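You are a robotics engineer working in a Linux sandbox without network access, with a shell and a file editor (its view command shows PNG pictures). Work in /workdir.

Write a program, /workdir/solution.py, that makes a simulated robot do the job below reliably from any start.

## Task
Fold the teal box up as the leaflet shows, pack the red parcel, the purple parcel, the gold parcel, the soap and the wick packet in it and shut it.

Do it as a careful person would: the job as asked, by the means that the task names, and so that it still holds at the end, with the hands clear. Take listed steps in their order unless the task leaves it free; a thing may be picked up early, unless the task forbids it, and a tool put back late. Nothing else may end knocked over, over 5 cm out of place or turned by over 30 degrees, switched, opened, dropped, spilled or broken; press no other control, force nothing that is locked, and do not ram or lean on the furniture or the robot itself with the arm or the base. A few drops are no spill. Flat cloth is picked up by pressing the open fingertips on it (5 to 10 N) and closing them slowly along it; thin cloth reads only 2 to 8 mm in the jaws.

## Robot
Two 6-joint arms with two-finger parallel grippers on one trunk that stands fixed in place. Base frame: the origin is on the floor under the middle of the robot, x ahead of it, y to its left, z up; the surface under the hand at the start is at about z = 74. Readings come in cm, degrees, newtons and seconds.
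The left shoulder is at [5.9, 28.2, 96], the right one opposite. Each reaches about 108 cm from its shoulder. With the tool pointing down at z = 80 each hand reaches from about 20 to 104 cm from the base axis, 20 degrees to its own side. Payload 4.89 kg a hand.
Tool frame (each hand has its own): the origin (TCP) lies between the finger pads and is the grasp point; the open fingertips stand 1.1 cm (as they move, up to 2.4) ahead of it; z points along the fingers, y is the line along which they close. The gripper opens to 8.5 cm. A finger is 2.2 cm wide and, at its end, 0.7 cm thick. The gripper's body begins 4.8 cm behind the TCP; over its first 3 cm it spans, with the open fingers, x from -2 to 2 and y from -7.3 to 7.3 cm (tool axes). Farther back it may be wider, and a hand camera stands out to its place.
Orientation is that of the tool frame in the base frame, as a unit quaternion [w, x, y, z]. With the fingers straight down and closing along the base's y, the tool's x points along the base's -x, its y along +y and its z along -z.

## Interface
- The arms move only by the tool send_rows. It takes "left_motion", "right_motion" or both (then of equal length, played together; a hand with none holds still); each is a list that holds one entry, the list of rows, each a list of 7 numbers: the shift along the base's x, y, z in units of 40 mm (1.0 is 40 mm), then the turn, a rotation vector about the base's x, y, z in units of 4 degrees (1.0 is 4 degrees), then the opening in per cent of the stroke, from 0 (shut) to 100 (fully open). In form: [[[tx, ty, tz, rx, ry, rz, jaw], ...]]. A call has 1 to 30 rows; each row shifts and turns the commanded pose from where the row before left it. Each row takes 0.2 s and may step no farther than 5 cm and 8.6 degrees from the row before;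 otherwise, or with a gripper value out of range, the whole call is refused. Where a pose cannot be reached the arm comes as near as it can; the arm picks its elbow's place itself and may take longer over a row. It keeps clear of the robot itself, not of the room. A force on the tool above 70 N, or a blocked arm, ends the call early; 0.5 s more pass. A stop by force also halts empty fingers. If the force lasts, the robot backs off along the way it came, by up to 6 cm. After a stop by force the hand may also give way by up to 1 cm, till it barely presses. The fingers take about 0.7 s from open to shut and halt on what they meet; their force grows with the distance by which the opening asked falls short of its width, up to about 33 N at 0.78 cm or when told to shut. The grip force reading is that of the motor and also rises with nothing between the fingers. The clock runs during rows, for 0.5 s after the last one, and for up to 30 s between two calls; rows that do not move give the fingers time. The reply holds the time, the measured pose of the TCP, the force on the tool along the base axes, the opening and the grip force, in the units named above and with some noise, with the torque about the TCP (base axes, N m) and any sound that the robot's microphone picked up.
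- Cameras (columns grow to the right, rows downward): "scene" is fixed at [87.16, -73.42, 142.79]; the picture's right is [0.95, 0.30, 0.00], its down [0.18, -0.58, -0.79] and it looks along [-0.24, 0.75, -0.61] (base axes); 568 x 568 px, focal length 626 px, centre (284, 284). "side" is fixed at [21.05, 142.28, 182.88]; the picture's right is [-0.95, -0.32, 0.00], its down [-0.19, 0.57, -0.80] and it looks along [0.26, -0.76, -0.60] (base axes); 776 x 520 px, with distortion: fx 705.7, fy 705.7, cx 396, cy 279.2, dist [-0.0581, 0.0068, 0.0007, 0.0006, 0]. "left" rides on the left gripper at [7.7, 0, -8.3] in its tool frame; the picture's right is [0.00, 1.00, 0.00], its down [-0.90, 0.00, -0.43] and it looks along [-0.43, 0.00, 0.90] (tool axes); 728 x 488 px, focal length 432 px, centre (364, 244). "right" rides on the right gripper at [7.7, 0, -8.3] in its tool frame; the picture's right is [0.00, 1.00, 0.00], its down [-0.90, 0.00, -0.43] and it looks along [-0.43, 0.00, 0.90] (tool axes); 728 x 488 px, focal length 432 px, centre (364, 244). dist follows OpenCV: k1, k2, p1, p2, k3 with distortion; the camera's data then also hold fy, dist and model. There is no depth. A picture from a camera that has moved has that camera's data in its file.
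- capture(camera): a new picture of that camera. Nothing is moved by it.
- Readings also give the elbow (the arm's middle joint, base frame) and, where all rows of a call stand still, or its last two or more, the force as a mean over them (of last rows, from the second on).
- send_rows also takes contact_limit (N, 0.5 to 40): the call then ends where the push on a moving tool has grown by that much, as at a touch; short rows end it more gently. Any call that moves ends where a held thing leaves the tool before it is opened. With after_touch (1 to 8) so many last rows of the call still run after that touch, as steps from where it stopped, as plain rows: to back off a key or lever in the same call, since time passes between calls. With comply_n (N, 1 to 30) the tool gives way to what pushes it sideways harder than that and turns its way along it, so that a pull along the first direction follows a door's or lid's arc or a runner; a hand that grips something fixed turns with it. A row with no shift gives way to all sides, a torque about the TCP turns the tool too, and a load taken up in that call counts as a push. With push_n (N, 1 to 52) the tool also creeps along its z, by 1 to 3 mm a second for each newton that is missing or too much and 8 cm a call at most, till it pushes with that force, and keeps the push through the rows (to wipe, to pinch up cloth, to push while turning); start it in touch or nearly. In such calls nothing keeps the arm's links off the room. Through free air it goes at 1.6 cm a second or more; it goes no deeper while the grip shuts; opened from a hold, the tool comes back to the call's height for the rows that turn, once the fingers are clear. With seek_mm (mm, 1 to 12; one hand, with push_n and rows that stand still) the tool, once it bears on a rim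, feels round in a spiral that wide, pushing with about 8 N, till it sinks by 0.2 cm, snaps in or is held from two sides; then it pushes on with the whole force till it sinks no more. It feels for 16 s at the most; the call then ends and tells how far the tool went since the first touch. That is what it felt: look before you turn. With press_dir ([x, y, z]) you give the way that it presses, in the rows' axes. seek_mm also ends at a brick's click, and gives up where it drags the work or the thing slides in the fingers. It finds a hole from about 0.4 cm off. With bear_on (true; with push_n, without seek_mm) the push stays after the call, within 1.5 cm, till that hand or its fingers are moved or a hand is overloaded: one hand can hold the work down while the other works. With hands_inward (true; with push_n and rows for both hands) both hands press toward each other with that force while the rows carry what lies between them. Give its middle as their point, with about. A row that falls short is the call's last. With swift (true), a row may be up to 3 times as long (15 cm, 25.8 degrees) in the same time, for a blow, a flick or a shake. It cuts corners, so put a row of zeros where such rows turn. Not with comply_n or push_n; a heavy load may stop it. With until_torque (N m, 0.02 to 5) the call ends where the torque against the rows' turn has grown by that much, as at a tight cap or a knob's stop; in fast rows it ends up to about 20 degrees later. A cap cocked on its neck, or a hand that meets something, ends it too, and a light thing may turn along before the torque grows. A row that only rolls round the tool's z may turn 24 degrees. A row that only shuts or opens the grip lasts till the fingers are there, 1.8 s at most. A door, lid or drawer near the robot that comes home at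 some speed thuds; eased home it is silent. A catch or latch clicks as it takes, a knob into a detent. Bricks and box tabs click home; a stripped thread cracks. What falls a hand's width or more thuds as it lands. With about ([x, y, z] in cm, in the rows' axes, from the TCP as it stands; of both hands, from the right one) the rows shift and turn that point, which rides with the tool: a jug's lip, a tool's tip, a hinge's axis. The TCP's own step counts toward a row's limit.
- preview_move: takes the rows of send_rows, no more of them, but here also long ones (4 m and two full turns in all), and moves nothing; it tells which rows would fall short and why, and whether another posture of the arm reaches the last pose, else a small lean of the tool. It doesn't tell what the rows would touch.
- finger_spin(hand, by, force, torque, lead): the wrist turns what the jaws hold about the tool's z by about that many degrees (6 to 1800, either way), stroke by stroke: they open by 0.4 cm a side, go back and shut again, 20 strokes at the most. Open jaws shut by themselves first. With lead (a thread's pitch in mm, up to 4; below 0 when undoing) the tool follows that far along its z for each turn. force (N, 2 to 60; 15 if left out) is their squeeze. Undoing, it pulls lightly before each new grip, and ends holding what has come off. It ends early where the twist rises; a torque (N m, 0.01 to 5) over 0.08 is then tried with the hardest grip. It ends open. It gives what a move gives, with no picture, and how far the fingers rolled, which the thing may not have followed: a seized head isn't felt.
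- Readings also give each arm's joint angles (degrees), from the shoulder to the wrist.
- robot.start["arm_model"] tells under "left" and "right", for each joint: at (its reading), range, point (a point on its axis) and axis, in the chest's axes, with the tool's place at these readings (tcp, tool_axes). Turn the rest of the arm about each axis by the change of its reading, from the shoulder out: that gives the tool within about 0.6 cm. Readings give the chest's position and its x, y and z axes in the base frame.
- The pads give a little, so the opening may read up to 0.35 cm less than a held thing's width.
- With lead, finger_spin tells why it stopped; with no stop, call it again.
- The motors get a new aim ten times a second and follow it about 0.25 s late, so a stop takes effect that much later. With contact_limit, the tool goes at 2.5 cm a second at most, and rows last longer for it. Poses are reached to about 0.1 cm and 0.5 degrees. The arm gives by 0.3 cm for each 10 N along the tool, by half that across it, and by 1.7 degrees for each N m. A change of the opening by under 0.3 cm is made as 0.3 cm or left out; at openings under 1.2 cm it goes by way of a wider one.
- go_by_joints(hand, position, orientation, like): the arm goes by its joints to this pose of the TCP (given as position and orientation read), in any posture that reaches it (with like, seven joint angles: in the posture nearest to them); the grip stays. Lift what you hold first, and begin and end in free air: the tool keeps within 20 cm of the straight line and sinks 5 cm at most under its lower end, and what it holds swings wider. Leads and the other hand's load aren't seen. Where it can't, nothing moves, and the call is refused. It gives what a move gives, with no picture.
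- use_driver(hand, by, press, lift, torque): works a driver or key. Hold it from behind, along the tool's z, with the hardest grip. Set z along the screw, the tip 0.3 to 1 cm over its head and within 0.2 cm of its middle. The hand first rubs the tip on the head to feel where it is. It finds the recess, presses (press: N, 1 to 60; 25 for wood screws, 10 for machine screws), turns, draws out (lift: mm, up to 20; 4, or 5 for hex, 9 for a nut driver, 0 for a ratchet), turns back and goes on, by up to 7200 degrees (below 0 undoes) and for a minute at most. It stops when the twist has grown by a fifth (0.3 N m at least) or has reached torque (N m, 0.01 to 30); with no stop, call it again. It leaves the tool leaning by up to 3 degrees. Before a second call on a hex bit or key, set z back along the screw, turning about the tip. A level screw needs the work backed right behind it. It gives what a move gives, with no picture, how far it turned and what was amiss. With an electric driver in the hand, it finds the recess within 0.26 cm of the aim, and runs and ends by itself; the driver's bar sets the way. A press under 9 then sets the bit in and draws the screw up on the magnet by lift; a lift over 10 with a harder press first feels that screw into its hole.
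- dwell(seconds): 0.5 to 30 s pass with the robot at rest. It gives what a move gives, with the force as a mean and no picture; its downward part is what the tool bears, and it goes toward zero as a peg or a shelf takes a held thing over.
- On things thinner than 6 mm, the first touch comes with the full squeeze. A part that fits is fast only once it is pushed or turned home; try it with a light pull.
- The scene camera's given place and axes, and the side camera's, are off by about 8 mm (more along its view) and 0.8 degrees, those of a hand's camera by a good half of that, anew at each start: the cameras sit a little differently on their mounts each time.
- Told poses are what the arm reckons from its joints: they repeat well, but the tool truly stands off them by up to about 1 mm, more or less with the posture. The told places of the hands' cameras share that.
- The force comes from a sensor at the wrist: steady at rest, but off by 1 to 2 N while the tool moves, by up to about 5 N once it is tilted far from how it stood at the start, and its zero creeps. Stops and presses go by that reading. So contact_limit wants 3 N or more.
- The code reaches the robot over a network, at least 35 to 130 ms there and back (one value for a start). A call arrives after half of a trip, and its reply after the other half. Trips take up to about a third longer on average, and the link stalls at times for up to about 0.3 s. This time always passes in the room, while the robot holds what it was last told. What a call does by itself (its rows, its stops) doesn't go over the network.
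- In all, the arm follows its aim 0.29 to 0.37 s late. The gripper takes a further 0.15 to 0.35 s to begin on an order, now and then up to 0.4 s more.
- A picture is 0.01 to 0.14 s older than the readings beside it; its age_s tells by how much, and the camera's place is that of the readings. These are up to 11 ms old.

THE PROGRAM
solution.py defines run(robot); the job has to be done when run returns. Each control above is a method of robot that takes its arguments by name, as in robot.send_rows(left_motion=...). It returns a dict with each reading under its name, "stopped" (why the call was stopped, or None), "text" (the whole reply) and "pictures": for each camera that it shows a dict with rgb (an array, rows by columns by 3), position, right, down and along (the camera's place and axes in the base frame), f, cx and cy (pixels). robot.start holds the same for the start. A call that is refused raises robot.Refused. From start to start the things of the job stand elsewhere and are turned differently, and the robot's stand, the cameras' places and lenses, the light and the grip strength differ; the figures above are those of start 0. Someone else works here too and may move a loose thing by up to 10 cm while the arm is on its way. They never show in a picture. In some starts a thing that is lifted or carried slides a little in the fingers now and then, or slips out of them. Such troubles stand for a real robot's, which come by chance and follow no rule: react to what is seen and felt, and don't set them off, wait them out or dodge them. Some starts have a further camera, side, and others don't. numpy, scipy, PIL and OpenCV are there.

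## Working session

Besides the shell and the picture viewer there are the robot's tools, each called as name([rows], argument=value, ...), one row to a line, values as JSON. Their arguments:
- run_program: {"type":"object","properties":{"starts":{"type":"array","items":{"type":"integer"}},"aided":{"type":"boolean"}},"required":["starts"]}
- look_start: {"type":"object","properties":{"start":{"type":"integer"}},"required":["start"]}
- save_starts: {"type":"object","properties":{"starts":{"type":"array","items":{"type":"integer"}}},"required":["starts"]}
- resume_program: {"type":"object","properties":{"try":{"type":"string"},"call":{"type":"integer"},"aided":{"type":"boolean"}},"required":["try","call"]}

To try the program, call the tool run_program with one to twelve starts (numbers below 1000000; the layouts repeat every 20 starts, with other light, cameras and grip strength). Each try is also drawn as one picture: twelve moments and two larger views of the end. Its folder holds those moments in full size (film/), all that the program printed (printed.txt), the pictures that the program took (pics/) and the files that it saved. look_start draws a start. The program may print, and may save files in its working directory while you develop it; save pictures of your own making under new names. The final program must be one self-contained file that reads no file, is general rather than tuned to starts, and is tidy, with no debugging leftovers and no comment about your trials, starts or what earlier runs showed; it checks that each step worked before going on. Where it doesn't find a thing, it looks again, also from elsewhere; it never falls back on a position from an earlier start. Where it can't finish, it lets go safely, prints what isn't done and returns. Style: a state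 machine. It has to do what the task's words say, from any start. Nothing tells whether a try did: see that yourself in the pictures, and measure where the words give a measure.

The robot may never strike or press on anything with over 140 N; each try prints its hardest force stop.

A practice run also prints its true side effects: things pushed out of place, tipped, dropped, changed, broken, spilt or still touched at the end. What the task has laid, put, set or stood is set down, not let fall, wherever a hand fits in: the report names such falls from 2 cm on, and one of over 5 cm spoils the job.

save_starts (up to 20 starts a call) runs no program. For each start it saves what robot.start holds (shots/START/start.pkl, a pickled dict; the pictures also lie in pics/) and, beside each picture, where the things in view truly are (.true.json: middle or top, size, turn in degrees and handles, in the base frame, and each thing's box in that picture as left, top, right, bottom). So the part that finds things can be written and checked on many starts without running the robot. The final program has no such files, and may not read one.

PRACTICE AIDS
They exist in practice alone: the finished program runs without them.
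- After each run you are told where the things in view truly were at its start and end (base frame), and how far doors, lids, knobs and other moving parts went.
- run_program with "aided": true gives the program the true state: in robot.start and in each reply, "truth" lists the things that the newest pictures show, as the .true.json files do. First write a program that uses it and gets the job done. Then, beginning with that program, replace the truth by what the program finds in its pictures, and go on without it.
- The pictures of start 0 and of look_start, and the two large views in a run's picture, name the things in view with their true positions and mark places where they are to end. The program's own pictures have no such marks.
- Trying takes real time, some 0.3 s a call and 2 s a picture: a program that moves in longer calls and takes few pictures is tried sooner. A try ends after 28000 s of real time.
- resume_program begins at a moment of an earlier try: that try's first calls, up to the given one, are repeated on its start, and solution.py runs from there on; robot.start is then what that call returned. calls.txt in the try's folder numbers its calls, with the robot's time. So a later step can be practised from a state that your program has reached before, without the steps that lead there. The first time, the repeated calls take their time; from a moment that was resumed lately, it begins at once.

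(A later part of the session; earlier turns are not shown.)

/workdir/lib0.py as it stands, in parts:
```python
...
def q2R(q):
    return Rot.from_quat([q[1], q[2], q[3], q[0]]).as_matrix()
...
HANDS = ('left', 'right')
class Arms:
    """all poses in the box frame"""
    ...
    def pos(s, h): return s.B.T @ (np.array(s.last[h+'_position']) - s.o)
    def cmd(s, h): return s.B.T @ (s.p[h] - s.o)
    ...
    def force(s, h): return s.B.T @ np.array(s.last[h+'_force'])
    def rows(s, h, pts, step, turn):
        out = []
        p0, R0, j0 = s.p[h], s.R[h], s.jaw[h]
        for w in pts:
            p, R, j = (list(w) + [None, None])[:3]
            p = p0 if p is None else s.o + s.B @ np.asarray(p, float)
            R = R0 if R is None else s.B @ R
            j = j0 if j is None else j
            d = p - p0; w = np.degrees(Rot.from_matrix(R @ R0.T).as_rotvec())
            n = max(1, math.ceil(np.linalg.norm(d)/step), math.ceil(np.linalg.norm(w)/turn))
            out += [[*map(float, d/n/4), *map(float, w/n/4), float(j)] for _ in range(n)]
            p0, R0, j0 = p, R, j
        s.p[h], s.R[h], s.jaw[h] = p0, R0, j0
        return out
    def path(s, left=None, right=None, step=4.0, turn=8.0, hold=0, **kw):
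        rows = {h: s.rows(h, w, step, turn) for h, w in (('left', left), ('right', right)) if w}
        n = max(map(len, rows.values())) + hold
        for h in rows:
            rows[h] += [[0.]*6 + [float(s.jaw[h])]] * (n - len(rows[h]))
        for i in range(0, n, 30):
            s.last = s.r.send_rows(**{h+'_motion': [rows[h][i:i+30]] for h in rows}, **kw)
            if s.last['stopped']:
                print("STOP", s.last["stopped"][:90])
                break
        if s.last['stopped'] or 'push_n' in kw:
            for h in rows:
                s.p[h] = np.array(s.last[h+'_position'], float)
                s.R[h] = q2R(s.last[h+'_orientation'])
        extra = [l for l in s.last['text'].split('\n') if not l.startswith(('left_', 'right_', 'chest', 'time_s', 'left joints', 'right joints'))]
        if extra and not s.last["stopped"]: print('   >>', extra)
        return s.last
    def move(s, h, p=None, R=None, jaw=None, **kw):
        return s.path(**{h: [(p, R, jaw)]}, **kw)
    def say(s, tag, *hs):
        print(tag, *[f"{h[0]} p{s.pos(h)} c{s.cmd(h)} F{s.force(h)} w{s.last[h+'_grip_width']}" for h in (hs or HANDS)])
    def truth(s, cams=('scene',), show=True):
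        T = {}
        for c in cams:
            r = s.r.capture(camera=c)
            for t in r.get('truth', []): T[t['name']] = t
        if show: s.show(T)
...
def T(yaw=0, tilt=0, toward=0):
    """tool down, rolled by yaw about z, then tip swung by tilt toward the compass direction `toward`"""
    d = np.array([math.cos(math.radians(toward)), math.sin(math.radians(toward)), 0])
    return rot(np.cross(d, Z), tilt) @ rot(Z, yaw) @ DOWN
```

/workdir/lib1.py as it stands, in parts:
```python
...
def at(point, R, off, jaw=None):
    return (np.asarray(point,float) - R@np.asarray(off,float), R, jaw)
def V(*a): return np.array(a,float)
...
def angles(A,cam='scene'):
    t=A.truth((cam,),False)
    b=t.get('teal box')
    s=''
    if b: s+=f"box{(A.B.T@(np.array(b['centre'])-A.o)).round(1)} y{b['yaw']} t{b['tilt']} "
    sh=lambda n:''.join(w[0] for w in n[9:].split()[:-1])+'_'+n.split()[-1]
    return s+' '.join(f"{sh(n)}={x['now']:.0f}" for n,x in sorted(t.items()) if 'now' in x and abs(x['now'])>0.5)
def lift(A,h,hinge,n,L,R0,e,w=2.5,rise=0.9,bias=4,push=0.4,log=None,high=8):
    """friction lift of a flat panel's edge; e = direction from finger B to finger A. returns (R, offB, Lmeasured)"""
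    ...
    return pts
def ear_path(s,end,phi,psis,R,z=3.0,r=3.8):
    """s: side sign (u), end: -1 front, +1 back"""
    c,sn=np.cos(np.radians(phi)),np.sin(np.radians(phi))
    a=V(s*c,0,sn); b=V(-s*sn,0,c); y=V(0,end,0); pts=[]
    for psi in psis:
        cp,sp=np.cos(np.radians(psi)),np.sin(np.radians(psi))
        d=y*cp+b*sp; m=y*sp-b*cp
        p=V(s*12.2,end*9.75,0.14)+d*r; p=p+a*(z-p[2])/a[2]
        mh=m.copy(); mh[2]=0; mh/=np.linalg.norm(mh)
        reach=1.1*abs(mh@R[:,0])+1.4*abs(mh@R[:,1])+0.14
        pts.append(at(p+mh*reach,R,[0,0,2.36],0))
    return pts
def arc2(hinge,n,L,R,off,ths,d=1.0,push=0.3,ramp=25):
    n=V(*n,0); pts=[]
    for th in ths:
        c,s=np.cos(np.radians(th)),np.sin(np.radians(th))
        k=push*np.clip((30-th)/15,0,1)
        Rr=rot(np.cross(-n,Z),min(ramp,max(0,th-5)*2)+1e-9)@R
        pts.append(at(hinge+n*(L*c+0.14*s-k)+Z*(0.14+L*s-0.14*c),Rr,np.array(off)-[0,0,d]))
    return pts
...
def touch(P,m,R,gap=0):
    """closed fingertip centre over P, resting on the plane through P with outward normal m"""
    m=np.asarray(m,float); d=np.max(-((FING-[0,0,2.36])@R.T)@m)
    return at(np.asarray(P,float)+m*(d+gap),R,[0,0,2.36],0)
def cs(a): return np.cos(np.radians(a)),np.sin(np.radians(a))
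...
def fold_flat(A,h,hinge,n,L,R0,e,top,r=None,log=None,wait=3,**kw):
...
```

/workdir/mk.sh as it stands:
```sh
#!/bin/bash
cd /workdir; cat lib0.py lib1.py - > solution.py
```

```bash
cd /workdir; python3 - <<'E'
s=open('lib0.py').read()
a=s.index("    def rows(s, h, pts"); b=s.index("    def move(s, h")
new='''    def rows(s, h, pts, step, turn):
        out = []
        p0, R0, j0 = s.p[h], s.R[h], s.jaw[h]
        for w in pts:
            p, R, j = (list(w) + [None, None])[:3]
            p = p0 if p is None else s.o + s.B @ np.asarray(p, float)
            R = R0 if R is None else s.B @ R
            j = j0 if j is None else j
            d = p - p0; w = Rot.from_matrix(R @ R0.T).as_rotvec()
            n = max(1, math.ceil(np.linalg.norm(d)/step), math.ceil(np.degrees(np.linalg.norm(w))/turn))
            out += [(p0+d*k/n, Rot.from_rotvec(w*k/n).as_matrix()@R0, j) for k in range(1,n+1)]
            p0, R0, j0 = p, R, j
        return out
    def sync(s,h):
        s.p[h] = np.array(s.last[h+'_position'], float); s.R[h] = q2R(s.last[h+'_orientation'])
    def path(s, left=None, right=None, step=4.0, turn=8.0, hold=0, **kw):
        import re
        rows = {h: s.rows(h, w, step, turn) for h, w in (('left', left), ('right', right)) if w}
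        n = max(map(len, rows.values())) + hold
        for h in rows: rows[h] += [rows[h][-1]] * (n - len(rows[h]))
        i = 0
        while i < n:
            out = {}
            for h in rows:
                out[h+'_motion'] = [[]]
                for p,R,j in rows[h][i:i+30]:
                    w = np.degrees(Rot.from_matrix(R @ s.R[h].T).as_rotvec())
                    out[h+'_motion'][0].append([*map(float,(p-s.p[h])/4), *map(float,w/4), float(j)])
                    s.p[h], s.R[h], s.jaw[h] = p, R, j
            s.last = s.r.send_rows(**out, **kw)
            st = s.last['stopped']
            extra = [l for l in s.last['text'].split('\\n') if not l.startswith(('left_', 'right_', 'chest', 'time_s', 'stops so far'))]
            if extra and not st: print('   >>', extra)
            if st:
                print("STOP", st[:250], s.last['left_force'], s.last['right_force'])
                for h in HANDS: s.sync(h)
                if 'held thing left' not in st: break
                i += int(re.search(r'row (\\d+)', st).group(1)) - 1
            else: i += 30
        if 'push_n' in kw:
            for h in rows: s.sync(h)
        return s.last
'''
open('lib0.py','w').write(s[:a]+new+s[b:])
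E
cat >> lib1.py <<'E'
TIP=[0,0,2.36]
def P3(u,x,z): return V(u,x-10.15,z)
def wall(u,a,r,R,gap=0):
    c,s=cs(a); return touch(P3(u,-r*c,0.14+r*s),V(0,-s,-c),R,0.14+gap)
def inner(u,e,r,R,gap=0):
    c,s=cs(e); x0=np.interp(e,[-90,0,90],[0.7,0.5,0]); z0=np.interp(e,[-90,0,90],[5.04,5.2,5.5])
    return touch(P3(u,x0+r*c,z0+r*s),V(0,-s,c),R,0.14+gap)
def press(A,h,u,v,R,f=30,high=12):
    A.path(**{h:[at([u,v,high],R,TIP,0),at([u,v,1.0],R,TIP,0)]})
    A.path(**{h:[(None,)]}, hold=7, push_n=f, bear_on=True, press_dir=[0,0,-1])
    F=A.force(h); F[2]=0
    A.path(**{h:[(A.cmd(h)+0.034*F,)]}, hold=3, push_n=f, bear_on=True, press_dir=[0,0,-1])
    print('press',F,A.force(h))
E
./mk.sh <<'E'
def run(robot):
    A = Arms(robot, [65.1,-3.3,74.], 1.4)
    def log(tag,cam='right'): print(tag,A.pos('right'),A.force('right'),A.force('left'),angles(A,cam))
    A.path(right=[([19,-6,24],T(0),30)])
    press(A,'left',0,3,T(0,25,-90))
    for s in (1,-1):
        fold_flat(A,'right',(s*12.2,-4),(s,0),4.85,T(0),(0,1),(168 if s>0 else 158),log=log,wait=12)
    R=T(0)
    for s in (-1,1):
        p0=ear_path(s,-1,88,[-60],R)[0]
        A.path(right=[(V(*p0[0][:2],11),R,0),p0])
        A.path(right=ear_path(s,-1,88,range(-40,141,15),R),step=1,hold=10)
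        A.path(right=ear_path(s,-1,88,(130,110,90,70,50),R),step=1)
        A.path(right=[(A.cmd('right')+[0,0,6],)]); log('free')
    R,o,Lm,H=lift(A,'right',(2.5,-10.15),(0,-1),10.3,T(90),(1,0),push=0.3,high=9)
    A.path(right=arc2(H,(0,-1),Lm-0.1,R,o,(8,11,14,17,20,25,30,35,40,50)),step=0.7)
    R=T(90,5,90)
    A.path(right=[at(P3(3,-10.2*cs(a)[0]-1.2,10.2*cs(a)[1]-1),R,TIP,0) for a in (60,70,80,90,95)],step=0.8,hold=2); log('up')
    for es,r in (((70,60),4.0),((45,30),3.7),((15,0),3.3),((-10,),3.1)):
        A.path(right=[inner(3,e,r,R) for e in es],step=0.5,hold=2); log(f'e{es[-1]}')
E
```

```text
(no output)
```

run_program(starts=[1], aided=true)

```text
start 1: the program ran to its end; ended at 126 s after 53 calls; force stops 0; side effects: gift pack is still touched; picture: runs/017_start1/film.png
truly, at the start (base frame, cm): teal box middle [65.1, -3.3, 74.1], turned 1.0 degrees; red parcel middle [58.5, -38.3, 75.7], turned -74.0 degrees; teal box inside top [65.1, -3.1, 74.3], turned 1.0 degrees; purple parcel middle [76.4, -32.8, 75.7], turned -113.0 degrees; gold parcel middle [68.7, 54.3, 75.7], turned -157.0 degrees; soap middle [87.5, -40.4, 75.5], turned 32.0 degrees; wick packet middle [83.3, 38.5, 75.5], turned 47.0 degrees; teal box inner wall middle [65.5, -21.4, 74.1], turned to 0.0 degrees (shut 90.0, open 0.0); teal box left front ear middle [50.8, -16.4, 74.1], turned to 0.0 degrees (shut 90.0, open 0.0); teal box wall top middle [65.5, -18.7, 74.1], turned to -0.0 degrees (shut 90.0, open 0.0); teal box front wall middle [65.4, -15.9, 74.1], turned to -0.0 degrees (shut 90.0, open 0.0); teal box lid middle [64.5, 21.5, 74.1], turned to 0.0 degrees (shut 90.0, open 0.0); teal box left lid wing middle [50.8, 21.5, 74.1],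 turned to 0.0 degrees (shut 90.0, open 0.0); teal box lid flap middle [64.2, 33.1, 74.1], turned to 0.0 degrees (shut 90.0, open 0.0); teal box back wall middle [64.8, 9.4, 74.1], turned to -0.0 degrees (shut 90.0, open 0.0); teal box left back ear middle [50.2, 9.0, 74.1], turned to 0.0 degrees (shut 90.0, open 0.0)
truly, at the end (base frame, cm): teal box middle [63.1, 0.3, 74.1], turned 4.0 degrees; red parcel middle [58.5, -38.3, 75.7], turned -74.0 degrees; teal box inside top [63.1, 0.5, 74.3], turned 4.0 degrees; purple parcel middle [76.4, -32.8, 75.7], turned -113.0 degrees; gold parcel middle [68.7, 54.3, 75.7], turned -157.0 degrees; soap middle [87.5, -40.4, 75.5], turned 32.0 degrees; wick packet middle [83.3, 38.5, 75.5], turned 47.0 degrees; teal box right front ear middle [74.2, -11.1, 76.5], turned to 37.6 degrees (shut 90.0, open 0.0); teal box front wall middle [64.0, -12.3, 74.1], turned to -0.0 degrees (shut 90.0, open 0.0); teal box wall top middle [64.2, -15.1, 74.2], turned to 1.2 degrees (shut 90.0, open 0.0); teal box right side middle [75.1, 1.1, 76.6], turned to 92.2 degrees (shut 90.0, open 0.0); teal box inner wall middle [64.4, -17.8, 74.3], turned to 1.2 degrees (shut 90.0, open 0.0); teal box back wall middle [62.3, 12.9, 74.1], turned to 0.1 degrees (shut 90.0, open 0.0); teal box left side middle [50.8, -0.6, 76.6], turned to 84.5 degrees (shut 90.0, open 0.0); teal box left front ear middle [54.3, -10.8, 76.9], turned to 77.8 degrees (shut 90.0, open 0.0); teal box right back ear middle [76.1, 13.1, 76.7], turned to -39.9 degrees (shut 90.0, open 0.0)
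truly, parts that move: teal box inner wall turns from 90 (shut) to 0 (open) degrees: 0 at the start, 0 to 1.3 on the way, 1.2 at the end; teal box left front ear turns from 90 (shut) to 0 (open) degrees: 0 at the start, -57.6 to 139.3 on the way, 77.8 at the end; teal box wall top turns from 90 (shut) to 0 (open) degrees: -0 at the start, -0 to 1.2 on the way, 1.2 at the end; teal box front wall turns from 90 (shut) to 0 (open) degrees: -0 at the start, -0 to 0.1 on the way, -0 at the end; teal box lid turns from 90 (shut) to 0 (open) degrees: 0 at the start, -0.1 to 0 on the way, -0.1 at the end; teal box left lid wing turns from 90 (shut) to 0 (open) degrees: 0 at the start, 0 to 0 on the way, 0 at the end; teal box lid flap turns from 90 (shut) to 0 (open) degrees: 0 at the start, 0 to 0 on the way, 0 at the end; teal box back wall turns from 90 (shut) to 0 (open) degrees: -0 at the start, -0 to 0.1 on the way, 0.1 at the end
about the tool's z of: [150.0, -190.0]"]
   >> ["right joints allow a turn about the tool's z of: [150.0, -190.0]"]
   >> ["right joints allow a turn about the tool's z of: [160.0, -180.0]"]
   >> ["right joints allow a turn about the tool's z of: [160.0, -180.0]"]
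free [-10.7  -13.64  11.31] [-0.41 -0.29 -0.5 ] [ 5.48  7.27 30.7 ] box[0.4 0.4 0.1] y3.0 t0 lb_ear=-31 lf_ear=78 l_side=84 rb_ear=-40 r_side=94 w_top=1
   >> ["right joints allow a turn about the tool's z of: [160.0, -180.0]"]
   >> ["right joints allow a turn about the tool's z of: [160.0, -180.0]"]
   >> ["right joints allow a turn about the tool's z of: [160.0, -180.0]"]
   >> ["right joints allow a turn about the tool's z of: [160.0, -180.0]"]
   >> ["right joints allow a turn about the tool's z of: [160.0, -180.0]"]
free [ 10.59 -13.55  11.32] [-0.6  -0.19 -0.6 ] [-4.88  9.22 29.9 ] box[-1.9  3.7  0.1] y4.0 t0 i_wall=1 lf_ear=78 l_side=84 rb_ear=-40 rf_ear=38 r_side=92 w_top=1
   >> ["right joints allow a turn about the tool's z of: [260.0, -80.0]"]
   >> ["right joints allow a turn about the tool's z of: [260.0, -80.0]"]
   >> ["right joints allow a turn about the tool's z of: [260.0, -80.0]"]
   >> ["right joints allow a turn about the tool's z of: [260.0, -90.0]"]
   >> ["right joints allow a turn about the tool's z of: [260.0, -80.0]"]
   >> ["right joints allow a turn about the tool's z of: [250.0, -90.0]"]
up [  3.01 -10.52  11.49] [-0.51 -0.59 -0.2 ] [-3.53  6.89 29.4 ] box[-1.9  3.6  0.1] y4.0 t0 i_wall=1 lf_ear=78 l_side=84 rb_ear=-40 rf_ear=38 r_side=92 w_top=1
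   >> ["right joints allow a turn about the tool's z of: [250.0, -90.0]"]
e60 [ 3.02 -8.98 11.67] [-0.52 -0.79  0.5 ] [-2.93  6.87 29.2 ] box[-1.9  3.6  0.1] y4.0 t0 i_wall=1 lf_ear=78 l_side=84 rb_ear=-40 rf_ear=38 r_side=92 w_top=1
   >> ["right joints allow a turn about the tool's z of: [250.0, -90.0]"]
e30 [ 3.07 -7.07 10.  ] [-0.72 -0.78  0.3 ] [-3.14  6.48 29.5 ] box[-1.9  3.6  0.1] y4.0 t0 i_wall=1 lf_ear=78 l_side=84 rb_ear=-40 rf_ear=38 r_side=92 w_top=1
   >> ["right joints allow a turn about the tool's z of: [250.0, -90.0]"]
e0 [ 3.03 -6.49  7.75] [-0.61 -0.39  0.6 ] [-2.95  6.27 29.2 ] box[-1.9  3.6  0.1] y4.0 t0 i_wall=1 lf_ear=78 l_side=84 rb_ear=-40 rf_ear=38 r_side=92 w_top=1
   >> ["right joints allow a turn about the tool's z of: [250.0, -90.0]"]
e-10 [ 3.   -6.66  7.36] [-0.81 -0.38  0.2 ] [-3.05  5.98 29.1 ] box[-1.9  3.6  0.1] y4.0 t0 i_wall=1 lf_ear=78 l_side=84 rb_ear=-40 rf_ear=38 r_side=92 w_top=1
```

```bash
cd /workdir; grep -v "joints allow" runs/017_start1/printed.txt | head -12| cut -c1-330; sed -i "s/'time_s', 'stops so far'/'time_s', 'stops so far', 'left joints', 'right joints'/" lib0.py
```

```text
press [-8.45  2.31  0.  ] [-0.31 -0.59 30.1 ]
over [ 9.61 -4.02  3.99] [ 7.19 -0.38  8.7 ] [-3.36  1.58 29.2 ] box[-0.2  0.   0.1] y1.0 t0 rb_ear=-71 rf_ear=-71 r_side=158
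STOP stopped in row 6 (right hand): the held thing left the tool; the commanded pose is now the measured one [-3.5, 1.5, 29.4] [-0.1, 0.3, 0.7]
free [15.2  -3.96 11.11] [-0.6  -0.09 -0.9 ] [-3.46  1.79 29.3 ] box[-0.2  0.   0.1] y1.0 t0 rb_ear=-40 rf_ear=-40 r_side=95
over [-9.83 -3.95  4.21] [-8.52 -0.89  6.3 ] [ 5.18 -0.93 30.2 ] box[0.2 0.1 0.1] y1.0 t0 lb_ear=-58 lf_ear=-58 l_side=154 rb_ear=-40 r_side=94
STOP stopped in row 8 (right hand): the held thing left the tool; the commanded pose is now the measured one [4.4, -0.6, 30.7] [-0.4, -0.1, 0.2]
free [-15.12  -3.99  11.15] [-0.9   0.02 -0.3 ] [ 4.88 -0.72 30.6 ] box[0.2 0.1 0.1] y1.0 t0 lb_ear=-31 lf_ear=-31 l_side=92 rb_ear=-40 r_side=94
free [-10.7  -13.64  11.31] [-0.41 -0.29 -0.5 ] [ 5.48  7.27 30.7 ] box[0.4 0.4 0.1] y3.0 t0 lb_ear=-31 lf_ear=78 l_side=84 rb_ear=-40 r_side=94 w_top=1
free [ 10.59 -13.55  11.32] [-0.6  -0.19 -0.6 ] [-4.88  9.22 29.9 ] box[-1.9  3.7  0.1] y4.0 t0 i_wall=1 lf_ear=78 l_side=84 rb_ear=-40 rf_ear=38 r_side=92 w_top=1
up [  3.01 -10.52  11.49] [-0.51 -0.59 -0.2 ] [-3.53  6.89 29.4 ] box[-1.9  3.6  0.1] y4.0 t0 i_wall=1 lf_ear=78 l_side=84 rb_ear=-40 rf_ear=38 r_side=92 w_top=1
e60 [ 3.02 -8.98 11.67] [-0.52 -0.79  0.5 ] [-2.93  6.87 29.2 ] box[-1.9  3.6  0.1] y4.0 t0 i_wall=1 lf_ear=78 l_side=84 rb_ear=-40 rf_ear=38 r_side=92 w_top=1
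e30 [ 3.07 -7.07 10.  ] [-0.72 -0.78  0.3 ] [-3.14  6.48 29.5 ] box[-1.9  3.6  0.1] y4.0 t0 i_wall=1 lf_ear=78 l_side=84 rb_ear=-40 rf_ear=38 r_side=92 w_top=1
```

```bash
cd /workdir; python3 - <<'E'
s=open('lib1.py').read()
s=s.replace("def ear_path(s,end,phi,psis,R,z=3.0,r=3.8):","def ear_path(s,end,phi,psis,R,r=4.2):")
s=s.replace("        d=y*cp+b*sp; m=y*sp-b*cp\n","        d=y*cp+b*sp; m=y*sp-b*cp; z=np.interp(psi,[15,100],[0.9,2.4])\n")
s+='''
def fold_ear(A,h,s,end,R,top=150,wait=6):
    p0=ear_path(s,end,88,[-60],R)[0]
    A.path(**{h:[(V(*p0[0][:2],11),R,0),p0]})
    A.path(**{h:ear_path(s,end,88,list(range(-40,top,15))+[top],R)},step=1,hold=wait*5); A.say('ear',h)
    A.path(**{h:ear_path(s,end,88,(130,110,90,70,50),R)},step=1.5)
    A.path(**{h:[(A.cmd(h)+[0,0,7],)]})
'''
open('lib1.py','w').write(s)
E
./mk.sh <<'E'
def run(robot):
    A = Arms(robot, [65.1,-3.3,74.], 1.4)
    def log(tag,cam='right'): print(tag,A.pos('right'),A.force('right'),A.force('left'),angles(A,cam))
    A.path(right=[([19,-6,24],T(0),30)])
    press(A,'left',0,3,T(0,25,-90))
    for s in (1,-1):
        fold_flat(A,'right',(s*12.2,-4),(s,0),4.85,T(0),(0,1),157,wait=11)
    log('sides')
    for s in (-1,1):
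        fold_ear(A,'right',s,-1,T(0)); log('free')
    R,o,Lm,H=lift(A,'right',(2.5,-10.15),(0,-1),10.3,T(90),(1,0),push=0.3,high=9)
    A.path(right=arc2(H,(0,-1),Lm-0.1,R,o,(8,11,14,17,20,25,30,35,40,50)),step=0.7)
    R=T(90,5,90)
    A.path(right=[at(P3(3,-10.2*cs(a)[0]-1.2,10.2*cs(a)[1]-1),R,TIP,0) for a in (60,70,80,90,95)],step=0.8,hold=2); log('up')
    for es,r in (((70,60),4.0),((45,30),3.7),((15,0),3.3),((-10,),3.1)):
        A.path(right=[inner(3,e,r,R) for e in es],step=0.5,hold=2); log(f'e{es[-1]}')
E
```

```text
(no output)
```

run_program(starts=[1], aided=true)

```text
start 1: the program ran to its end; ended at 133 s after 51 calls; force stops 0; side effects: gift pack is still touched; gift pack inner is still touched; picture: runs/018_start1/film.png
truly, at the start (base frame, cm): teal box middle [65.1, -3.3, 74.1], turned 1.0 degrees; red parcel middle [58.5, -38.3, 75.7], turned -74.0 degrees; teal box inside top [65.1, -3.1, 74.3], turned 1.0 degrees; purple parcel middle [76.4, -32.8, 75.7], turned -113.0 degrees; gold parcel middle [68.7, 54.3, 75.7], turned -157.0 degrees; soap middle [87.5, -40.4, 75.5], turned 32.0 degrees; wick packet middle [83.3, 38.5, 75.5], turned 47.0 degrees; teal box inner wall middle [65.5, -21.4, 74.1], turned to 0.0 degrees (shut 90.0, open 0.0); teal box left front ear middle [50.8, -16.4, 74.1], turned to 0.0 degrees (shut 90.0, open 0.0); teal box wall top middle [65.5, -18.7, 74.1], turned to -0.0 degrees (shut 90.0, open 0.0); teal box front wall middle [65.4, -15.9, 74.1], turned to -0.0 degrees (shut 90.0, open 0.0); teal box lid middle [64.5, 21.5, 74.1], turned to 0.0 degrees (shut 90.0, open 0.0); teal box left lid wing middle [50.8, 21.5, 74.1], turned to 0.0 degrees (shut 90.0, open 0.0);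 teal box lid flap middle [64.2, 33.1, 74.1], turned to 0.0 degrees (shut 90.0, open 0.0); teal box back wall middle [64.8, 9.4, 74.1], turned to -0.0 degrees (shut 90.0, open 0.0); teal box left back ear middle [50.2, 9.0, 74.1], turned to 0.0 degrees (shut 90.0, open 0.0)
truly, at the end (base frame, cm): teal box middle [65.3, -3.1, 74.1], turned 2.0 degrees; red parcel middle [58.5, -38.3, 75.7], turned -74.0 degrees; teal box inside top [65.3, -3.0, 74.3], turned 2.0 degrees; purple parcel middle [76.4, -32.8, 75.7], turned -113.0 degrees; gold parcel middle [68.7, 54.3, 75.7], turned -157.0 degrees; soap middle [87.5, -40.4, 75.5], turned 32.0 degrees; wick packet middle [83.3, 38.5, 75.5], turned 47.0 degrees; teal box inner wall middle [65.5, -10.3, 79.3], turned to 11.8 degrees (shut 90.0, open 0.0); teal box wall top middle [65.5, -13.0, 79.1], turned to 77.2 degrees (shut 90.0, open 0.0); teal box front wall middle [65.5, -13.3, 76.6], turned to 89.6 degrees (shut 90.0, open 0.0); teal box right front ear middle [74.9, -12.3, 76.8], turned to 96.7 degrees (shut 90.0, open 0.0); teal box back wall middle [64.9, 9.5, 74.1], turned to 0.1 degrees (shut 90.0, open 0.0); teal box right side middle [77.5, -2.8, 76.6], turned to 86.8 degrees (shut 90.0, open 0.0); teal box left side middle [53.0, -3.5, 76.6], turned to 86.9 degrees (shut 90.0, open 0.0); teal box left front ear middle [56.1, -12.9, 76.8], turned to 96.6 degrees (shut 90.0, open 0.0); teal box right back ear middle [77.8, 9.7, 76.6], turned to -13.0 degrees (shut 90.0, open 0.0)
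truly, parts that move: teal box inner wall turns from 90 (shut) to 0 (open) degrees: 0 at the start, 0 to 13.1 on the way, 11.8 at the end; teal box left front ear turns from 90 (shut) to 0 (open) degrees: 0 at the start, -51.9 to 147.6 on the way, 96.6 at the end; teal box wall top turns from 90 (shut) to 0 (open) degrees: -0 at the start, -0 to 77.2 on the way, 77.2 at the end; teal box front wall turns from 90 (shut) to 0 (open) degrees: -0 at the start, -0 to 91.5 on the way, 89.6 at the end; teal box lid turns from 90 (shut) to 0 (open) degrees: 0 at the start, -0.1 to 0 on the way, -0.1 at the end; teal box left lid wing turns from 90 (shut) to 0 (open) degrees: 0 at the start, 0 to 0 on the way, 0 at the end; teal box lid flap turns from 90 (shut) to 0 (open) degrees: 0 at the start, 0 to 0 on the way, 0 at the end; teal box back wall turns from 90 (shut) to 0 (open) degrees: -0 at the start, -0 to 0.2 on the way, 0.1 at the end
press [-8.45  2.21  0.  ] [-0.61 -0.59 30.3 ]
STOP stopped in row 7 (right hand): the held thing left the tool; the commanded pose is now the measured one [-4.9, -1.0, 30.7] [-0.5, 0.0, 0.2]
STOP stopped in row 7 (right hand): the held thing left the tool; the commanded pose is now the measured one [2.0, -0.9, 31.4] [-0.4, -0.2, -0.1]
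sides [-15.12  -4.03  11.11] [-0.8  -0.18 -0.1 ] [ 2.58 -0.86 31.  ] box[0.2 0.1 0.1] y1.0 t0 lb_ear=-28 lf_ear=-28 l_side=91 rb_ear=-13 r_side=87
ear r p[-8.66 -6.97  4.68] c[-8.63 -7.01  4.76] F[-0.21 -0.59  0.7 ] w0.0
free [-10.38 -13.88  10.79] [-0.49  0.51 -0.9 ] [ 2.88 -0.97 30.4 ] box[0.2 0.1 0.1] y1.0 t0 lb_ear=-28 lf_ear=87 l_side=86 rb_ear=-13 r_side=87
ear r p[ 8.53 -7.03  4.7 ] c[ 8.63 -7.01  4.76] F[-1.41 -0.57 -0.2 ] w0.0
free [ 10.15 -13.88  10.81] [-0.51 -0.39 -0.6 ] [ 3.88 -1.   28.7 ] box[0.2 0.1 0.1] y2.0 t0 lb_ear=-28 l_side=86 rb_ear=-13 rf_ear=83 r_side=84
STOP stopped in row 13 (right hand): the held thing left the tool; the commanded pose is now the measured one [1.0, 1.6, 29.5] [-1.0, -2.7, 0.6]
up [  2.99 -10.68  11.5 ] [-0.64 -1.78  1.2 ] [ 1.23  1.37 29.7 ] box[0.2 0.2 0.1] y2.0 t0 f_wall=89 i_wall=6 lf_ear=90 l_side=86 rb_ear=-13 rf_ear=90 r_side=83 w_top=7
e60 [ 2.96 -9.22 11.7 ] [-0.13 -5.5   0.1 ] [ 0.94  1.48 29.5 ] box[0.2 0.2 0.1] y2.0 t0 f_wall=91 i_wall=12 lf_ear=104 l_side=85 rb_ear=-13 rf_ear=98 r_side=83 w_top=14
e30 [ 2.97 -7.24 10.13] [-1.41 -4.67  2.8 ] [ 1.44  1.57 29.7 ] box[0.2 0.2 0.1] y2.0 t0 f_wall=92 i_wall=13 lf_ear=107 l_side=85 rb_ear=-13 rf_ear=101 r_side=83 w_top=43
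e0 [ 3.03 -6.56  8.06] [-0.12 -0.7   5.3 ] [ 1.24  1.67 29.7 ] box[0.2 0.2 0.1] y2.0 t0 f_wall=91 i_wall=13 lf_ear=98 l_side=86 rb_ear=-13 rf_ear=98 r_side=86 w_top=70
e-10 [ 3.06 -6.62  7.81] [-2.28  0.96  8.5 ] [ 1.53  1.16 29.3 ] box[0.2 0.2 0.1] y2.0 t0 f_wall=90 i_wall=12 lf_ear=97 l_side=87 rb_ear=-13 rf_ear=97 r_side=87 w_top=77
```

```bash
cd /workdir; cat >> lib1.py <<'E'
def unpress(A,h,d=(0,0,4)):
    A.path(**{h:[(A.cmd(h)+V(*d),)]},step=1.5,hold=3); A.sync(h)
E
./mk.sh <<'E'
def run(robot):
    A = Arms(robot, [65.3,-3.1,74.], 1.7)
    def log(tag,cam='right'): print(tag,A.pos('right'),A.force('right'),A.pos('left'),A.force('left'),angles(A,cam))
    RL=T(0,35,-90)
    unpress(A,'left',(0,1,5))
    A.path(left=[at([-3.5,-1,10],RL,TIP),inner(-3.5,0,3.0,RL,2)],step=2)
    A.path(left=[inner(-3.5,-18,3.0,RL)],step=0.5,hold=2); log('L on')
    RS=T(90,10,90)
    unpress(A,'right',(0,-0.5,2.5))
    A.path(right=[wall(3,90,8,RS,2),wall(-3.5,90,3.3,RS,2)],step=1.5,hold=2); log('R off')
    A.path(right=[wall(-3.5,90,3.3,RS)],step=0.5,hold=2); log('R behind')
    for e in (-30,-45,-60,-75,-90):
        A.path(left=[inner(-3.5,e,3.0,RL)],step=0.4,hold=2); log(f'e{e}')
    for g in (0.3,0.6,0.9):
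        A.path(left=[inner(-3.5,-90,3.0,RL,-g)],right=[wall(-3.5,90,3.3,RS,-g)],step=0.2,hold=2); log(f'g{g}')
    A.path(left=[inner(-3.5,-90,3.0,RL,3)],right=[wall(-3.5,90,3.3,RS,3)],step=0.4,hold=2); log('free'); log('free','left'); log('free','scene')
E
```

```text
(no output)
```

resume_program(try="018_start1", call=50, aided=true)

```text
start 1: the program ran to its end; ended at 164 s after 29 calls; force stops 0; side effects: gift pack front is still touched; picture: runs/019_start1/film.png
truly, at the start (base frame, cm): teal box middle [65.1, -3.3, 74.1], turned 1.0 degrees; red parcel middle [58.5, -38.3, 75.7], turned -74.0 degrees; teal box inside top [65.1, -3.1, 74.3], turned 1.0 degrees; purple parcel middle [76.4, -32.8, 75.7], turned -113.0 degrees; gold parcel middle [68.7, 54.3, 75.7], turned -157.0 degrees; soap middle [87.5, -40.4, 75.5], turned 32.0 degrees; wick packet middle [83.3, 38.5, 75.5], turned 47.0 degrees; teal box inner wall middle [65.5, -21.4, 74.1], turned to 0.0 degrees (shut 90.0, open 0.0); teal box left front ear middle [50.8, -16.4, 74.1], turned to 0.0 degrees (shut 90.0, open 0.0); teal box wall top middle [65.5, -18.7, 74.1], turned to -0.0 degrees (shut 90.0, open 0.0); teal box front wall middle [65.4, -15.9, 74.1], turned to -0.0 degrees (shut 90.0, open 0.0); teal box lid middle [64.5, 21.5, 74.1], turned to 0.0 degrees (shut 90.0, open 0.0); teal box left lid wing middle [50.8, 21.5, 74.1], turned to 0.0 degrees (shut 90.0, open 0.0); teal box lid flap middle [64.2, 33.1, 74.1], turned to 0.0 degrees (shut 90.0, open 0.0); teal box back wall middle [64.8, 9.4, 74.1], turned to -0.0 degrees (shut 90.0, open 0.0); teal box left back ear middle [50.2, 9.0, 74.1], turned to 0.0 degrees (shut 90.0, open 0.0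)
truly, at the end (base frame, cm): teal box middle [65.3, -3.5, 74.1], turned 1.0 degrees; red parcel middle [58.5, -38.3, 75.7], turned -74.0 degrees; teal box inside top [65.3, -3.3, 74.3], turned 1.0 degrees; purple parcel middle [76.4, -32.8, 75.7], turned -113.0 degrees; gold parcel middle [68.7, 54.3, 75.7], turned -157.0 degrees; soap middle [87.5, -40.4, 75.5], turned 32.0 degrees; wick packet middle [83.3, 38.5, 75.5], turned 47.0 degrees; teal box wall top middle [65.6, -16.2, 78.6], turned to 57.9 degrees (shut 90.0, open 0.0); teal box inner wall middle [65.6, -14.0, 80.2], turned to 32.8 degrees (shut 90.0, open 0.0); teal box front wall middle [65.6, -15.0, 76.2], turned to 56.9 degrees (shut 90.0, open 0.0); teal box left front ear middle [56.3, -13.7, 76.6], turned to 87.7 degrees (shut 90.0, open 0.0); teal box left side middle [53.2, -3.8, 76.6], turned to 90.1 degrees (shut 90.0, open 0.0); teal box right front ear middle [74.9, -13.3, 76.7], turned to 86.0 degrees (shut 90.0, open 0.0); teal box right side middle [77.6, -3.2, 76.6], turned to 87.4 degrees (shut 90.0, open 0.0); teal box back wall middle [65.0, 9.1, 74.1], turned to 0.0 degrees (shut 90.0, open 0.0); teal box left back ear middle [51.6, 8.4, 76.6], turned to -27.5 degrees (shut 90.0, open 0.0)
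truly, parts that move: teal box inner wall turns from 90 (shut) to 0 (open) degrees: 0 at the start, 0 to 60.1 on the way, 32.8 at the end; teal box left front ear turns from 90 (shut) to 0 (open) degrees: 0 at the start, -51.9 to 147.6 on the way, 87.7 at the end; teal box wall top turns from 90 (shut) to 0 (open) degrees: -0 at the start, -0 to 98.4 on the way, 57.9 at the end; teal box front wall turns from 90 (shut) to 0 (open) degrees: -0 at the start, -0 to 91.5 on the way, 56.9 at the end; teal box lid turns from 90 (shut) to 0 (open) degrees: 0 at the start, -0.1 to 0 on the way, -0.1 at the end; teal box left lid wing turns from 90 (shut) to 0 (open) degrees: 0 at the start, 0 to 0 on the way, 0 at the end; teal box lid flap turns from 90 (shut) to 0 (open) degrees: 0 at the start, 0 to 0 on the way, 0 at the end; teal box back wall turns from 90 (shut) to 0 (open) degrees: -0 at the start, -0 to 0.2 on the way, 0 at the end
 -5.32  6.63] [1.14 1.37 4.2 ] box[-0.  -0.4  0.1] y1.0 t0 f_wall=86 i_wall=11 lb_ear=-28 lf_ear=89 l_side=90 rf_ear=89 r_side=90 w_top=94
R behind [ -3.5  -11.84   5.85] [-0.64 -4.68  1.4 ] [-3.52 -5.29  6.58] [0.86 2.18 2.6 ] box[-0.  -0.1  0.1] y1.0 t0 f_wall=90 i_wall=8 lb_ear=-28 lf_ear=90 l_side=90 rf_ear=90 r_side=90 w_top=96
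e-30 [ -3.5  -11.84   5.85] [-0.24 -4.79  1.4 ] [-3.53 -5.46  6.02] [-0.85  4.93  5.6 ] box[-0.  -0.1  0.1] y1.0 t0 f_wall=90 i_wall=16 lb_ear=-28 lf_ear=90 l_side=90 rf_ear=90 r_side=90 w_top=98
e-45 [ -3.5  -11.84   5.85] [-0.14 -4.8   1.2 ] [-3.5  -5.82  5.36] [-0.94  5.43  6.6 ] box[-0.  -0.1  0.1] y1.0 t0 f_wall=90 i_wall=30 lb_ear=-28 lf_ear=90 l_side=90 rf_ear=90 r_side=90 w_top=98
e-60 [ -3.5  -11.84   5.85] [-0.34 -4.79  1.3 ] [-3.51 -6.19  4.97] [-1.17  4.34  8.  ] box[-0.  -0.1  0.1] y1.0 t0 f_wall=90 i_wall=42 lb_ear=-28 lf_ear=90 l_side=90 rf_ear=90 r_side=90 w_top=98
e-75 [ -3.5  -11.84   5.85] [-0.26 -5.29  1.2 ] [-3.47 -6.65  4.47] [-0.85  5.23  7.4 ] box[-0.  -0.1  0.1] y1.0 t0 f_wall=90 i_wall=57 lb_ear=-28 lf_ear=90 l_side=90 rf_ear=90 r_side=90 w_top=98
e-90 [ -3.49 -11.96   5.87] [-0.06 -8.6   0.3 ] [-3.43 -6.88  4.43] [-1.43 12.45 12.4 ] box[-0.  -0.2  0.1] y1.0 t0 f_wall=90 i_wall=58 lb_ear=-28 lf_ear=90 l_side=90 rf_ear=90 r_side=90 w_top=98
g0.3 [ -3.47 -11.97   5.88] [ -1.23 -17.87   2.3 ] [-3.41 -6.96  4.44] [-3.28 21.01 11.8 ] box[-0.  -0.3  0.1] y1.0 t0 f_wall=90 i_wall=59 lb_ear=-28 lf_ear=90 l_side=90 rf_ear=90 r_side=90 w_top=98
g0.6 [ -3.46 -11.96   5.89] [ -1.86 -25.56   2.8 ] [-3.41 -6.99  4.44] [-2.38 27.78 12.1 ] box[-0.  -0.3  0.1] y1.0 t0 f_wall=90 i_wall=59 lb_ear=-28 lf_ear=90 l_side=90 rf_ear=90 r_side=90 w_top=98
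g0.9 [ -3.44 -11.94   5.87] [ -3.1  -33.72   3.4 ] [-3.37 -7.02  4.45] [-3.2  33.81 12.2 ] box[ 0.1 -0.3  0.1] y1.0 t0 f_wall=90 i_wall=60 lb_ear=-28 lf_ear=90 l_side=90 rf_ear=90 r_side=90 w_top=97
free [ -3.49 -14.77   5.79] [-0.4  -0.09 -0.3 ] [-3.54 -4.3   3.93] [ 0.68 -0.52  0.  ] box[-0.  -0.4  0.1] y1.0 t0 f_wall=57 i_wall=33 lb_ear=-28 lf_ear=88 l_side=90 rf_ear=86 r_side=87 w_top=58
free [ -3.49 -14.77   5.79] [-0.4  -0.09 -0.3 ] [-3.54 -4.3   3.93] [ 0.68 -0.52  0.  ] box[-0.  -0.4  0.1] y1.0 t0 f_wall=57 i_wall=33 lb_ear=-28 lf_ear=88 l_side=90 rf_ear=86 r_side=87 w_top=58
free [ -3.49 -14.77   5.79] [-0.4  -0.09 -0.3 ] [-3.54 -4.3   3.93] [ 0.68 -0.52  0.  ] box[-0.  -0.4  0.1] y1.0 t0 f_wall=57 i_wall=33 lb_ear=-28 lf_ear=88 l_side=90 rf_ear=86 r_side=87 w_top=58
```

```bash
cd /workdir; cat runs/019_start1/calls.txt | tail -30 | tr '\n' ';'; ./mk.sh <<'E'
def run(robot):
    A = Arms(robot, [65.3,-3.2,74.], 1.4)
    def log(tag,cam='right'): print(tag,A.pos('right'),A.force('right'),A.pos('left'),A.force('left'),angles(A,cam))
    RL=T(0,35,-90); RS=T(90,10,90)
    A.path(left=[inner(-3.5,e,r,RL) for e,r in ((-30,3.5),(-45,3.9),(-55,4.2),(-65,4.3))],step=0.4,hold=2); log('e65')
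    z=0.85
    for x,dz,g in ((3.0,0,0),(2.5,0.1,0.3),(2.0,0.3,0.6),(1.5,0.5,0.8),(1.0,0.6,1.0),(0.5,0.6,1.2),(0.1,0.6,1.4)):
        A.path(left=[at(P3(-3.5,x,z+dz),RL,TIP)],right=[wall(-3.5,90,3.3,RS,-g)],step=0.2,hold=2); log(f'x{x}')
    A.path(left=[inner(-3.5,-90,3.0,RL,3)],right=[wall(-3.5,90,3.3,RS,3)],step=0.4,hold=2); log('free'); log('free','left'); log('free','scene')
E
```

```text
50 133.1 s send_rows;51 135.2 s send_rows;52 137.7 s send_rows;53 140.1 s send_rows;54 140.2 s capture;55 141.9 s send_rows;56 146.0 s send_rows;57 146.1 s capture;58 148.4 s send_rows;59 148.5 s capture;60 150.0 s send_rows;61 150.1 s capture;62 151.6 s send_rows;63 151.6 s capture;64 153.1 s send_rows;65 153.2 s capture;66 154.7 s send_rows;67 154.8 s capture;68 156.2 s send_rows;69 156.3 s capture;70 157.8 s send_rows;71 157.9 s capture;72 159.4 s send_rows;73 159.4 s capture;74 160.9 s send_rows;75 161.0 s capture;76 164.1 s send_rows;77 164.2 s capture;78 164.2 s capture;79 164.3 s capture;
```

resume_program(try="019_start1", call=58, aided=true)

```text
start 1: the program ran to its end; ended at 168 s after 20 calls; force stops 0; side effects: none; picture: runs/020_start1/film.png
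truly, at the start (base frame, cm): teal box middle [65.1, -3.3, 74.1], turned 1.0 degrees; red parcel middle [58.5, -38.3, 75.7], turned -74.0 degrees; teal box inside top [65.1, -3.1, 74.3], turned 1.0 degrees; purple parcel middle [76.4, -32.8, 75.7], turned -113.0 degrees; gold parcel middle [68.7, 54.3, 75.7], turned -157.0 degrees; soap middle [87.5, -40.4, 75.5], turned 32.0 degrees; wick packet middle [83.3, 38.5, 75.5], turned 47.0 degrees; teal box inner wall middle [65.5, -21.4, 74.1], turned to 0.0 degrees (shut 90.0, open 0.0); teal box left front ear middle [50.8, -16.4, 74.1], turned to 0.0 degrees (shut 90.0, open 0.0); teal box wall top middle [65.5, -18.7, 74.1], turned to -0.0 degrees (shut 90.0, open 0.0); teal box front wall middle [65.4, -15.9, 74.1], turned to -0.0 degrees (shut 90.0, open 0.0); teal box lid middle [64.5, 21.5, 74.1], turned to 0.0 degrees (shut 90.0, open 0.0); teal box left lid wing middle [50.8, 21.5, 74.1], turned to 0.0 degrees (shut 90.0, open 0.0); teal box lid flap middle [64.2, 33.1, 74.1], turned to 0.0 degrees (shut 90.0, open 0.0); teal box back wall middle [64.8, 9.4, 74.1], turned to -0.0 degrees (shut 90.0, open 0.0); teal box left back ear middle [50.2, 9.0, 74.1], turned to 0.0 degrees (shut 90.0, open 0.0)
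truly, at the end (base frame, cm): teal box middle [65.1, -3.2, 74.1], turned 2.0 degrees; red parcel middle [58.5, -38.3, 75.7], turned -74.0 degrees; teal box inside top [65.1, -3.0, 74.3], turned 2.0 degrees; purple parcel middle [76.4, -32.8, 75.7], turned -113.0 degrees; gold parcel middle [68.7, 54.3, 75.7], turned -157.0 degrees; soap middle [87.5, -40.4, 75.5], turned 32.0 degrees; wick packet middle [83.3, 38.5, 75.5], turned 47.0 degrees; teal box wall top middle [65.4, -13.1, 79.1], turned to 77.9 degrees (shut 90.0, open 0.0); teal box inner wall middle [65.4, -12.7, 76.8], turned to 101.0 degrees (shut 90.0, open 0.0); teal box front wall middle [65.4, -13.4, 76.6], turned to 89.6 degrees (shut 90.0, open 0.0); teal box left side middle [53.0, -3.5, 76.6], turned to 90.0 degrees (shut 90.0, open 0.0); teal box right front ear middle [74.7, -12.8, 76.7], turned to 89.6 degrees (shut 90.0, open 0.0); teal box right side middle [77.3, -2.9, 76.6], turned to 88.7 degrees (shut 90.0, open 0.0); teal box back wall middle [64.8, 9.4, 74.1], turned to -0.0 degrees (shut 90.0, open 0.0); teal box left back ear middle [51.4, 8.7, 76.6], turned to -27.5 degrees (shut 90.0, open 0.0); teal box right back ear middle [77.6, 9.6, 76.6], turned to -13.0 degrees (shut 90.0, open 0.0)
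truly, parts that move: teal box inner wall turns from 90 (shut) to 0 (open) degrees: 0 at the start, 0 to 107.2 on the way, 101 at the end; teal box left front ear turns from 90 (shut) to 0 (open) degrees: 0 at the start, 0 to 96.6 on the way, 89.6 at the end; teal box wall top turns from 90 (shut) to 0 (open) degrees: -0 at the start, -0 to 98.3 on the way, 77.9 at the end; teal box front wall turns from 90 (shut) to 0 (open) degrees: -0 at the start, -0 to 90.5 on the way, 89.6 at the end; teal box lid turns from 90 (shut) to 0 (open) degrees: 0 at the start, 0 to 0 on the way, 0 at the end; teal box left lid wing turns from 90 (shut) to 0 (open) degrees: 0 at the start, 0 to 0 on the way, 0 at the end; teal box lid flap turns from 90 (shut) to 0 (open) degrees: 0 at the start, 0 to 0 on the way, 0 at the end; teal box back wall turns from 90 (shut) to 0 (open) degrees: -0 at the start, -0 to 0.1 on the way, -0 at the end
e65 [ -3.46 -11.75   5.82] [-0.3  -3.89  1.6 ] [-3.45 -5.87  3.46] [0.58 3.09 5.8 ] box[0.  0.  0.1] y1.0 t0 f_wall=90 i_wall=55 lb_ear=-28 lf_ear=90 l_side=90 rf_ear=90 r_side=90 w_top=98
x3.0 [ -3.46 -11.74   5.75] [-0.25 -1.99  0.9 ] [-3.48 -5.79  2.91] [0.26 2.49 4.4 ] box[0.  0.  0.1] y1.0 t0 f_wall=90 i_wall=58 lb_ear=-28 lf_ear=90 l_side=90 rf_ear=90 r_side=90 w_top=98
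x2.5 [ -3.46 -11.75   5.76] [ -0.07 -11.2    0.7 ] [-3.48 -6.    2.88] [ 0.87 10.88  2.4 ] box[0.  0.  0.1] y1.0 t0 f_wall=90 i_wall=59 lb_ear=-28 lf_ear=90 l_side=90 rf_ear=90 r_side=90 w_top=97
x2.0 [ -3.39 -11.77   5.8 ] [ -0.13 -21.5    2.7 ] [-3.4  -6.22  2.92] [ 0.08 19.8  -0.6 ] box[-0.  -0.1  0.2] y2.0 t0 f_wall=90 i_wall=66 lb_ear=-28 lf_ear=90 l_side=90 rf_ear=90 r_side=90 w_top=93
x1.5 [ -3.37 -11.66   5.8 ] [ -0.18 -23.8    2.4 ] [-3.4  -6.65  3.23] [ 0.33 21.8   0.8 ] box[0.  0.  0.1] y2.0 t0 f_wall=90 i_wall=89 lb_ear=-28 lf_ear=90 l_side=90 rf_ear=90 r_side=89 w_top=77
x1.0 [ -3.36 -11.39   5.76] [ -0.42 -21.4    1.5 ] [-3.44 -7.15  3.26] [ 0.74 21.89  0.4 ] box[0.  0.3 0.1] y2.0 t0 f_wall=90 i_wall=107 lb_ear=-28 lf_ear=90 l_side=90 rf_ear=90 r_side=89 w_top=73
x0.5 [ -3.33 -11.55   5.77] [ -0.05 -30.61   1.3 ] [-3.4  -7.34  3.25] [-0.43 31.42  1.2 ] box[0.  0.1 0.1] y2.0 t0 f_wall=90 i_wall=106 lb_ear=-28 lf_ear=90 l_side=90 rf_ear=90 r_side=89 w_top=74
x0.1 [ -3.3  -11.59   5.78] [  0.54 -39.22   1.2 ] [-3.37 -7.43  3.28] [-0.71 40.53  1.9 ] box[0.  0.1 0.1] y2.0 t0 f_wall=90 i_wall=106 lb_ear=-28 lf_ear=90 l_side=90 rf_ear=90 r_side=89 w_top=74
free [ -3.5  -14.68   5.73] [-0.2 -0.1  0.6] [-3.52 -4.35  3.99] [ 0.48 -0.71 -0.1 ] box[-0.2  0.   0.1] y2.0 t0 f_wall=90 i_wall=101 lb_ear=-28 lf_ear=90 l_side=90 rf_ear=90 r_side=89 w_top=78
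free [ -3.5  -14.68   5.73] [-0.2 -0.1  0.6] [-3.52 -4.35  3.99] [ 0.48 -0.71 -0.1 ] box[-0.2  0.   0.1] y2.0 t0 f_wall=90 i_wall=101 lb_ear=-28 l_side=90 rb_ear=-13 rf_ear=90 r_side=89 w_top=78
free [ -3.5  -14.68   5.73] [-0.2 -0.1  0.6] [-3.52 -4.35  3.99] [ 0.48 -0.71 -0.1 ] box[-0.2  0.   0.1] y2.0 t0 f_wall=90 i_wall=101 lb_ear=-28 l_side=90 rb_ear=-13 rf_ear=90 r_side=89 w_top=78
```

```bash
cd /workdir
tail -4 runs/020_start1/calls.txt; ./mk.sh <<'E'
def run(robot):
    A = Arms(robot, [65.1,-3.2,74.], 1.8)
    def log(tag,cam='left'): print(tag,A.pos('right'),A.force('right'),A.pos('left'),A.force('left'),angles(A,cam))
    RL=T(0,20,-90)
    A.path(left=[(A.cmd('left')+[0,0,7],),at(P3(-3.5,1.0,7),RL,TIP)],right=[([0,-22,16],)],step=2)
    A.path(left=[at(P3(-3.5,1.0,4.4),RL,TIP)],step=0.3,hold=3); log('seat'); print(A.last['text'], A.last.keys())
    A.path(left=[at(P3(-3.5,1.0,9),RL,TIP),([0,14,16],T(0))],step=2); log('seated')
    press(A,'right',0,-3,T(0,25,90),high=14)
    for s in (-1,1):
        fold_ear(A,'left',s,1,T(0),top=145,wait=3); log('ear')
    unpress(A,'right',(0,0,10))
    A.path(left=[([17,32,14],)])
    A.path(right=[at([0,20,14],T(0,25,90),TIP)])
    press(A,'right',0,20,T(0,25,90))
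    for s in (1,-1):
        fold_flat(A,'left',(s*11.84,27),(s,0),4.05,T(0),(0,-1),172,r=2.6,wait=8,log=log,rise=0.8)
    fold_flat(A,'left',(0,34.3),(0,1),4.1,T(-90),(1,0),175,r=2.6,wait=8,log=log,rise=0.8)
    log('all','scene')
E
```

```text
75 167.4 s send_rows
76 167.5 s capture
77 167.5 s capture
78 167.6 s capture
```

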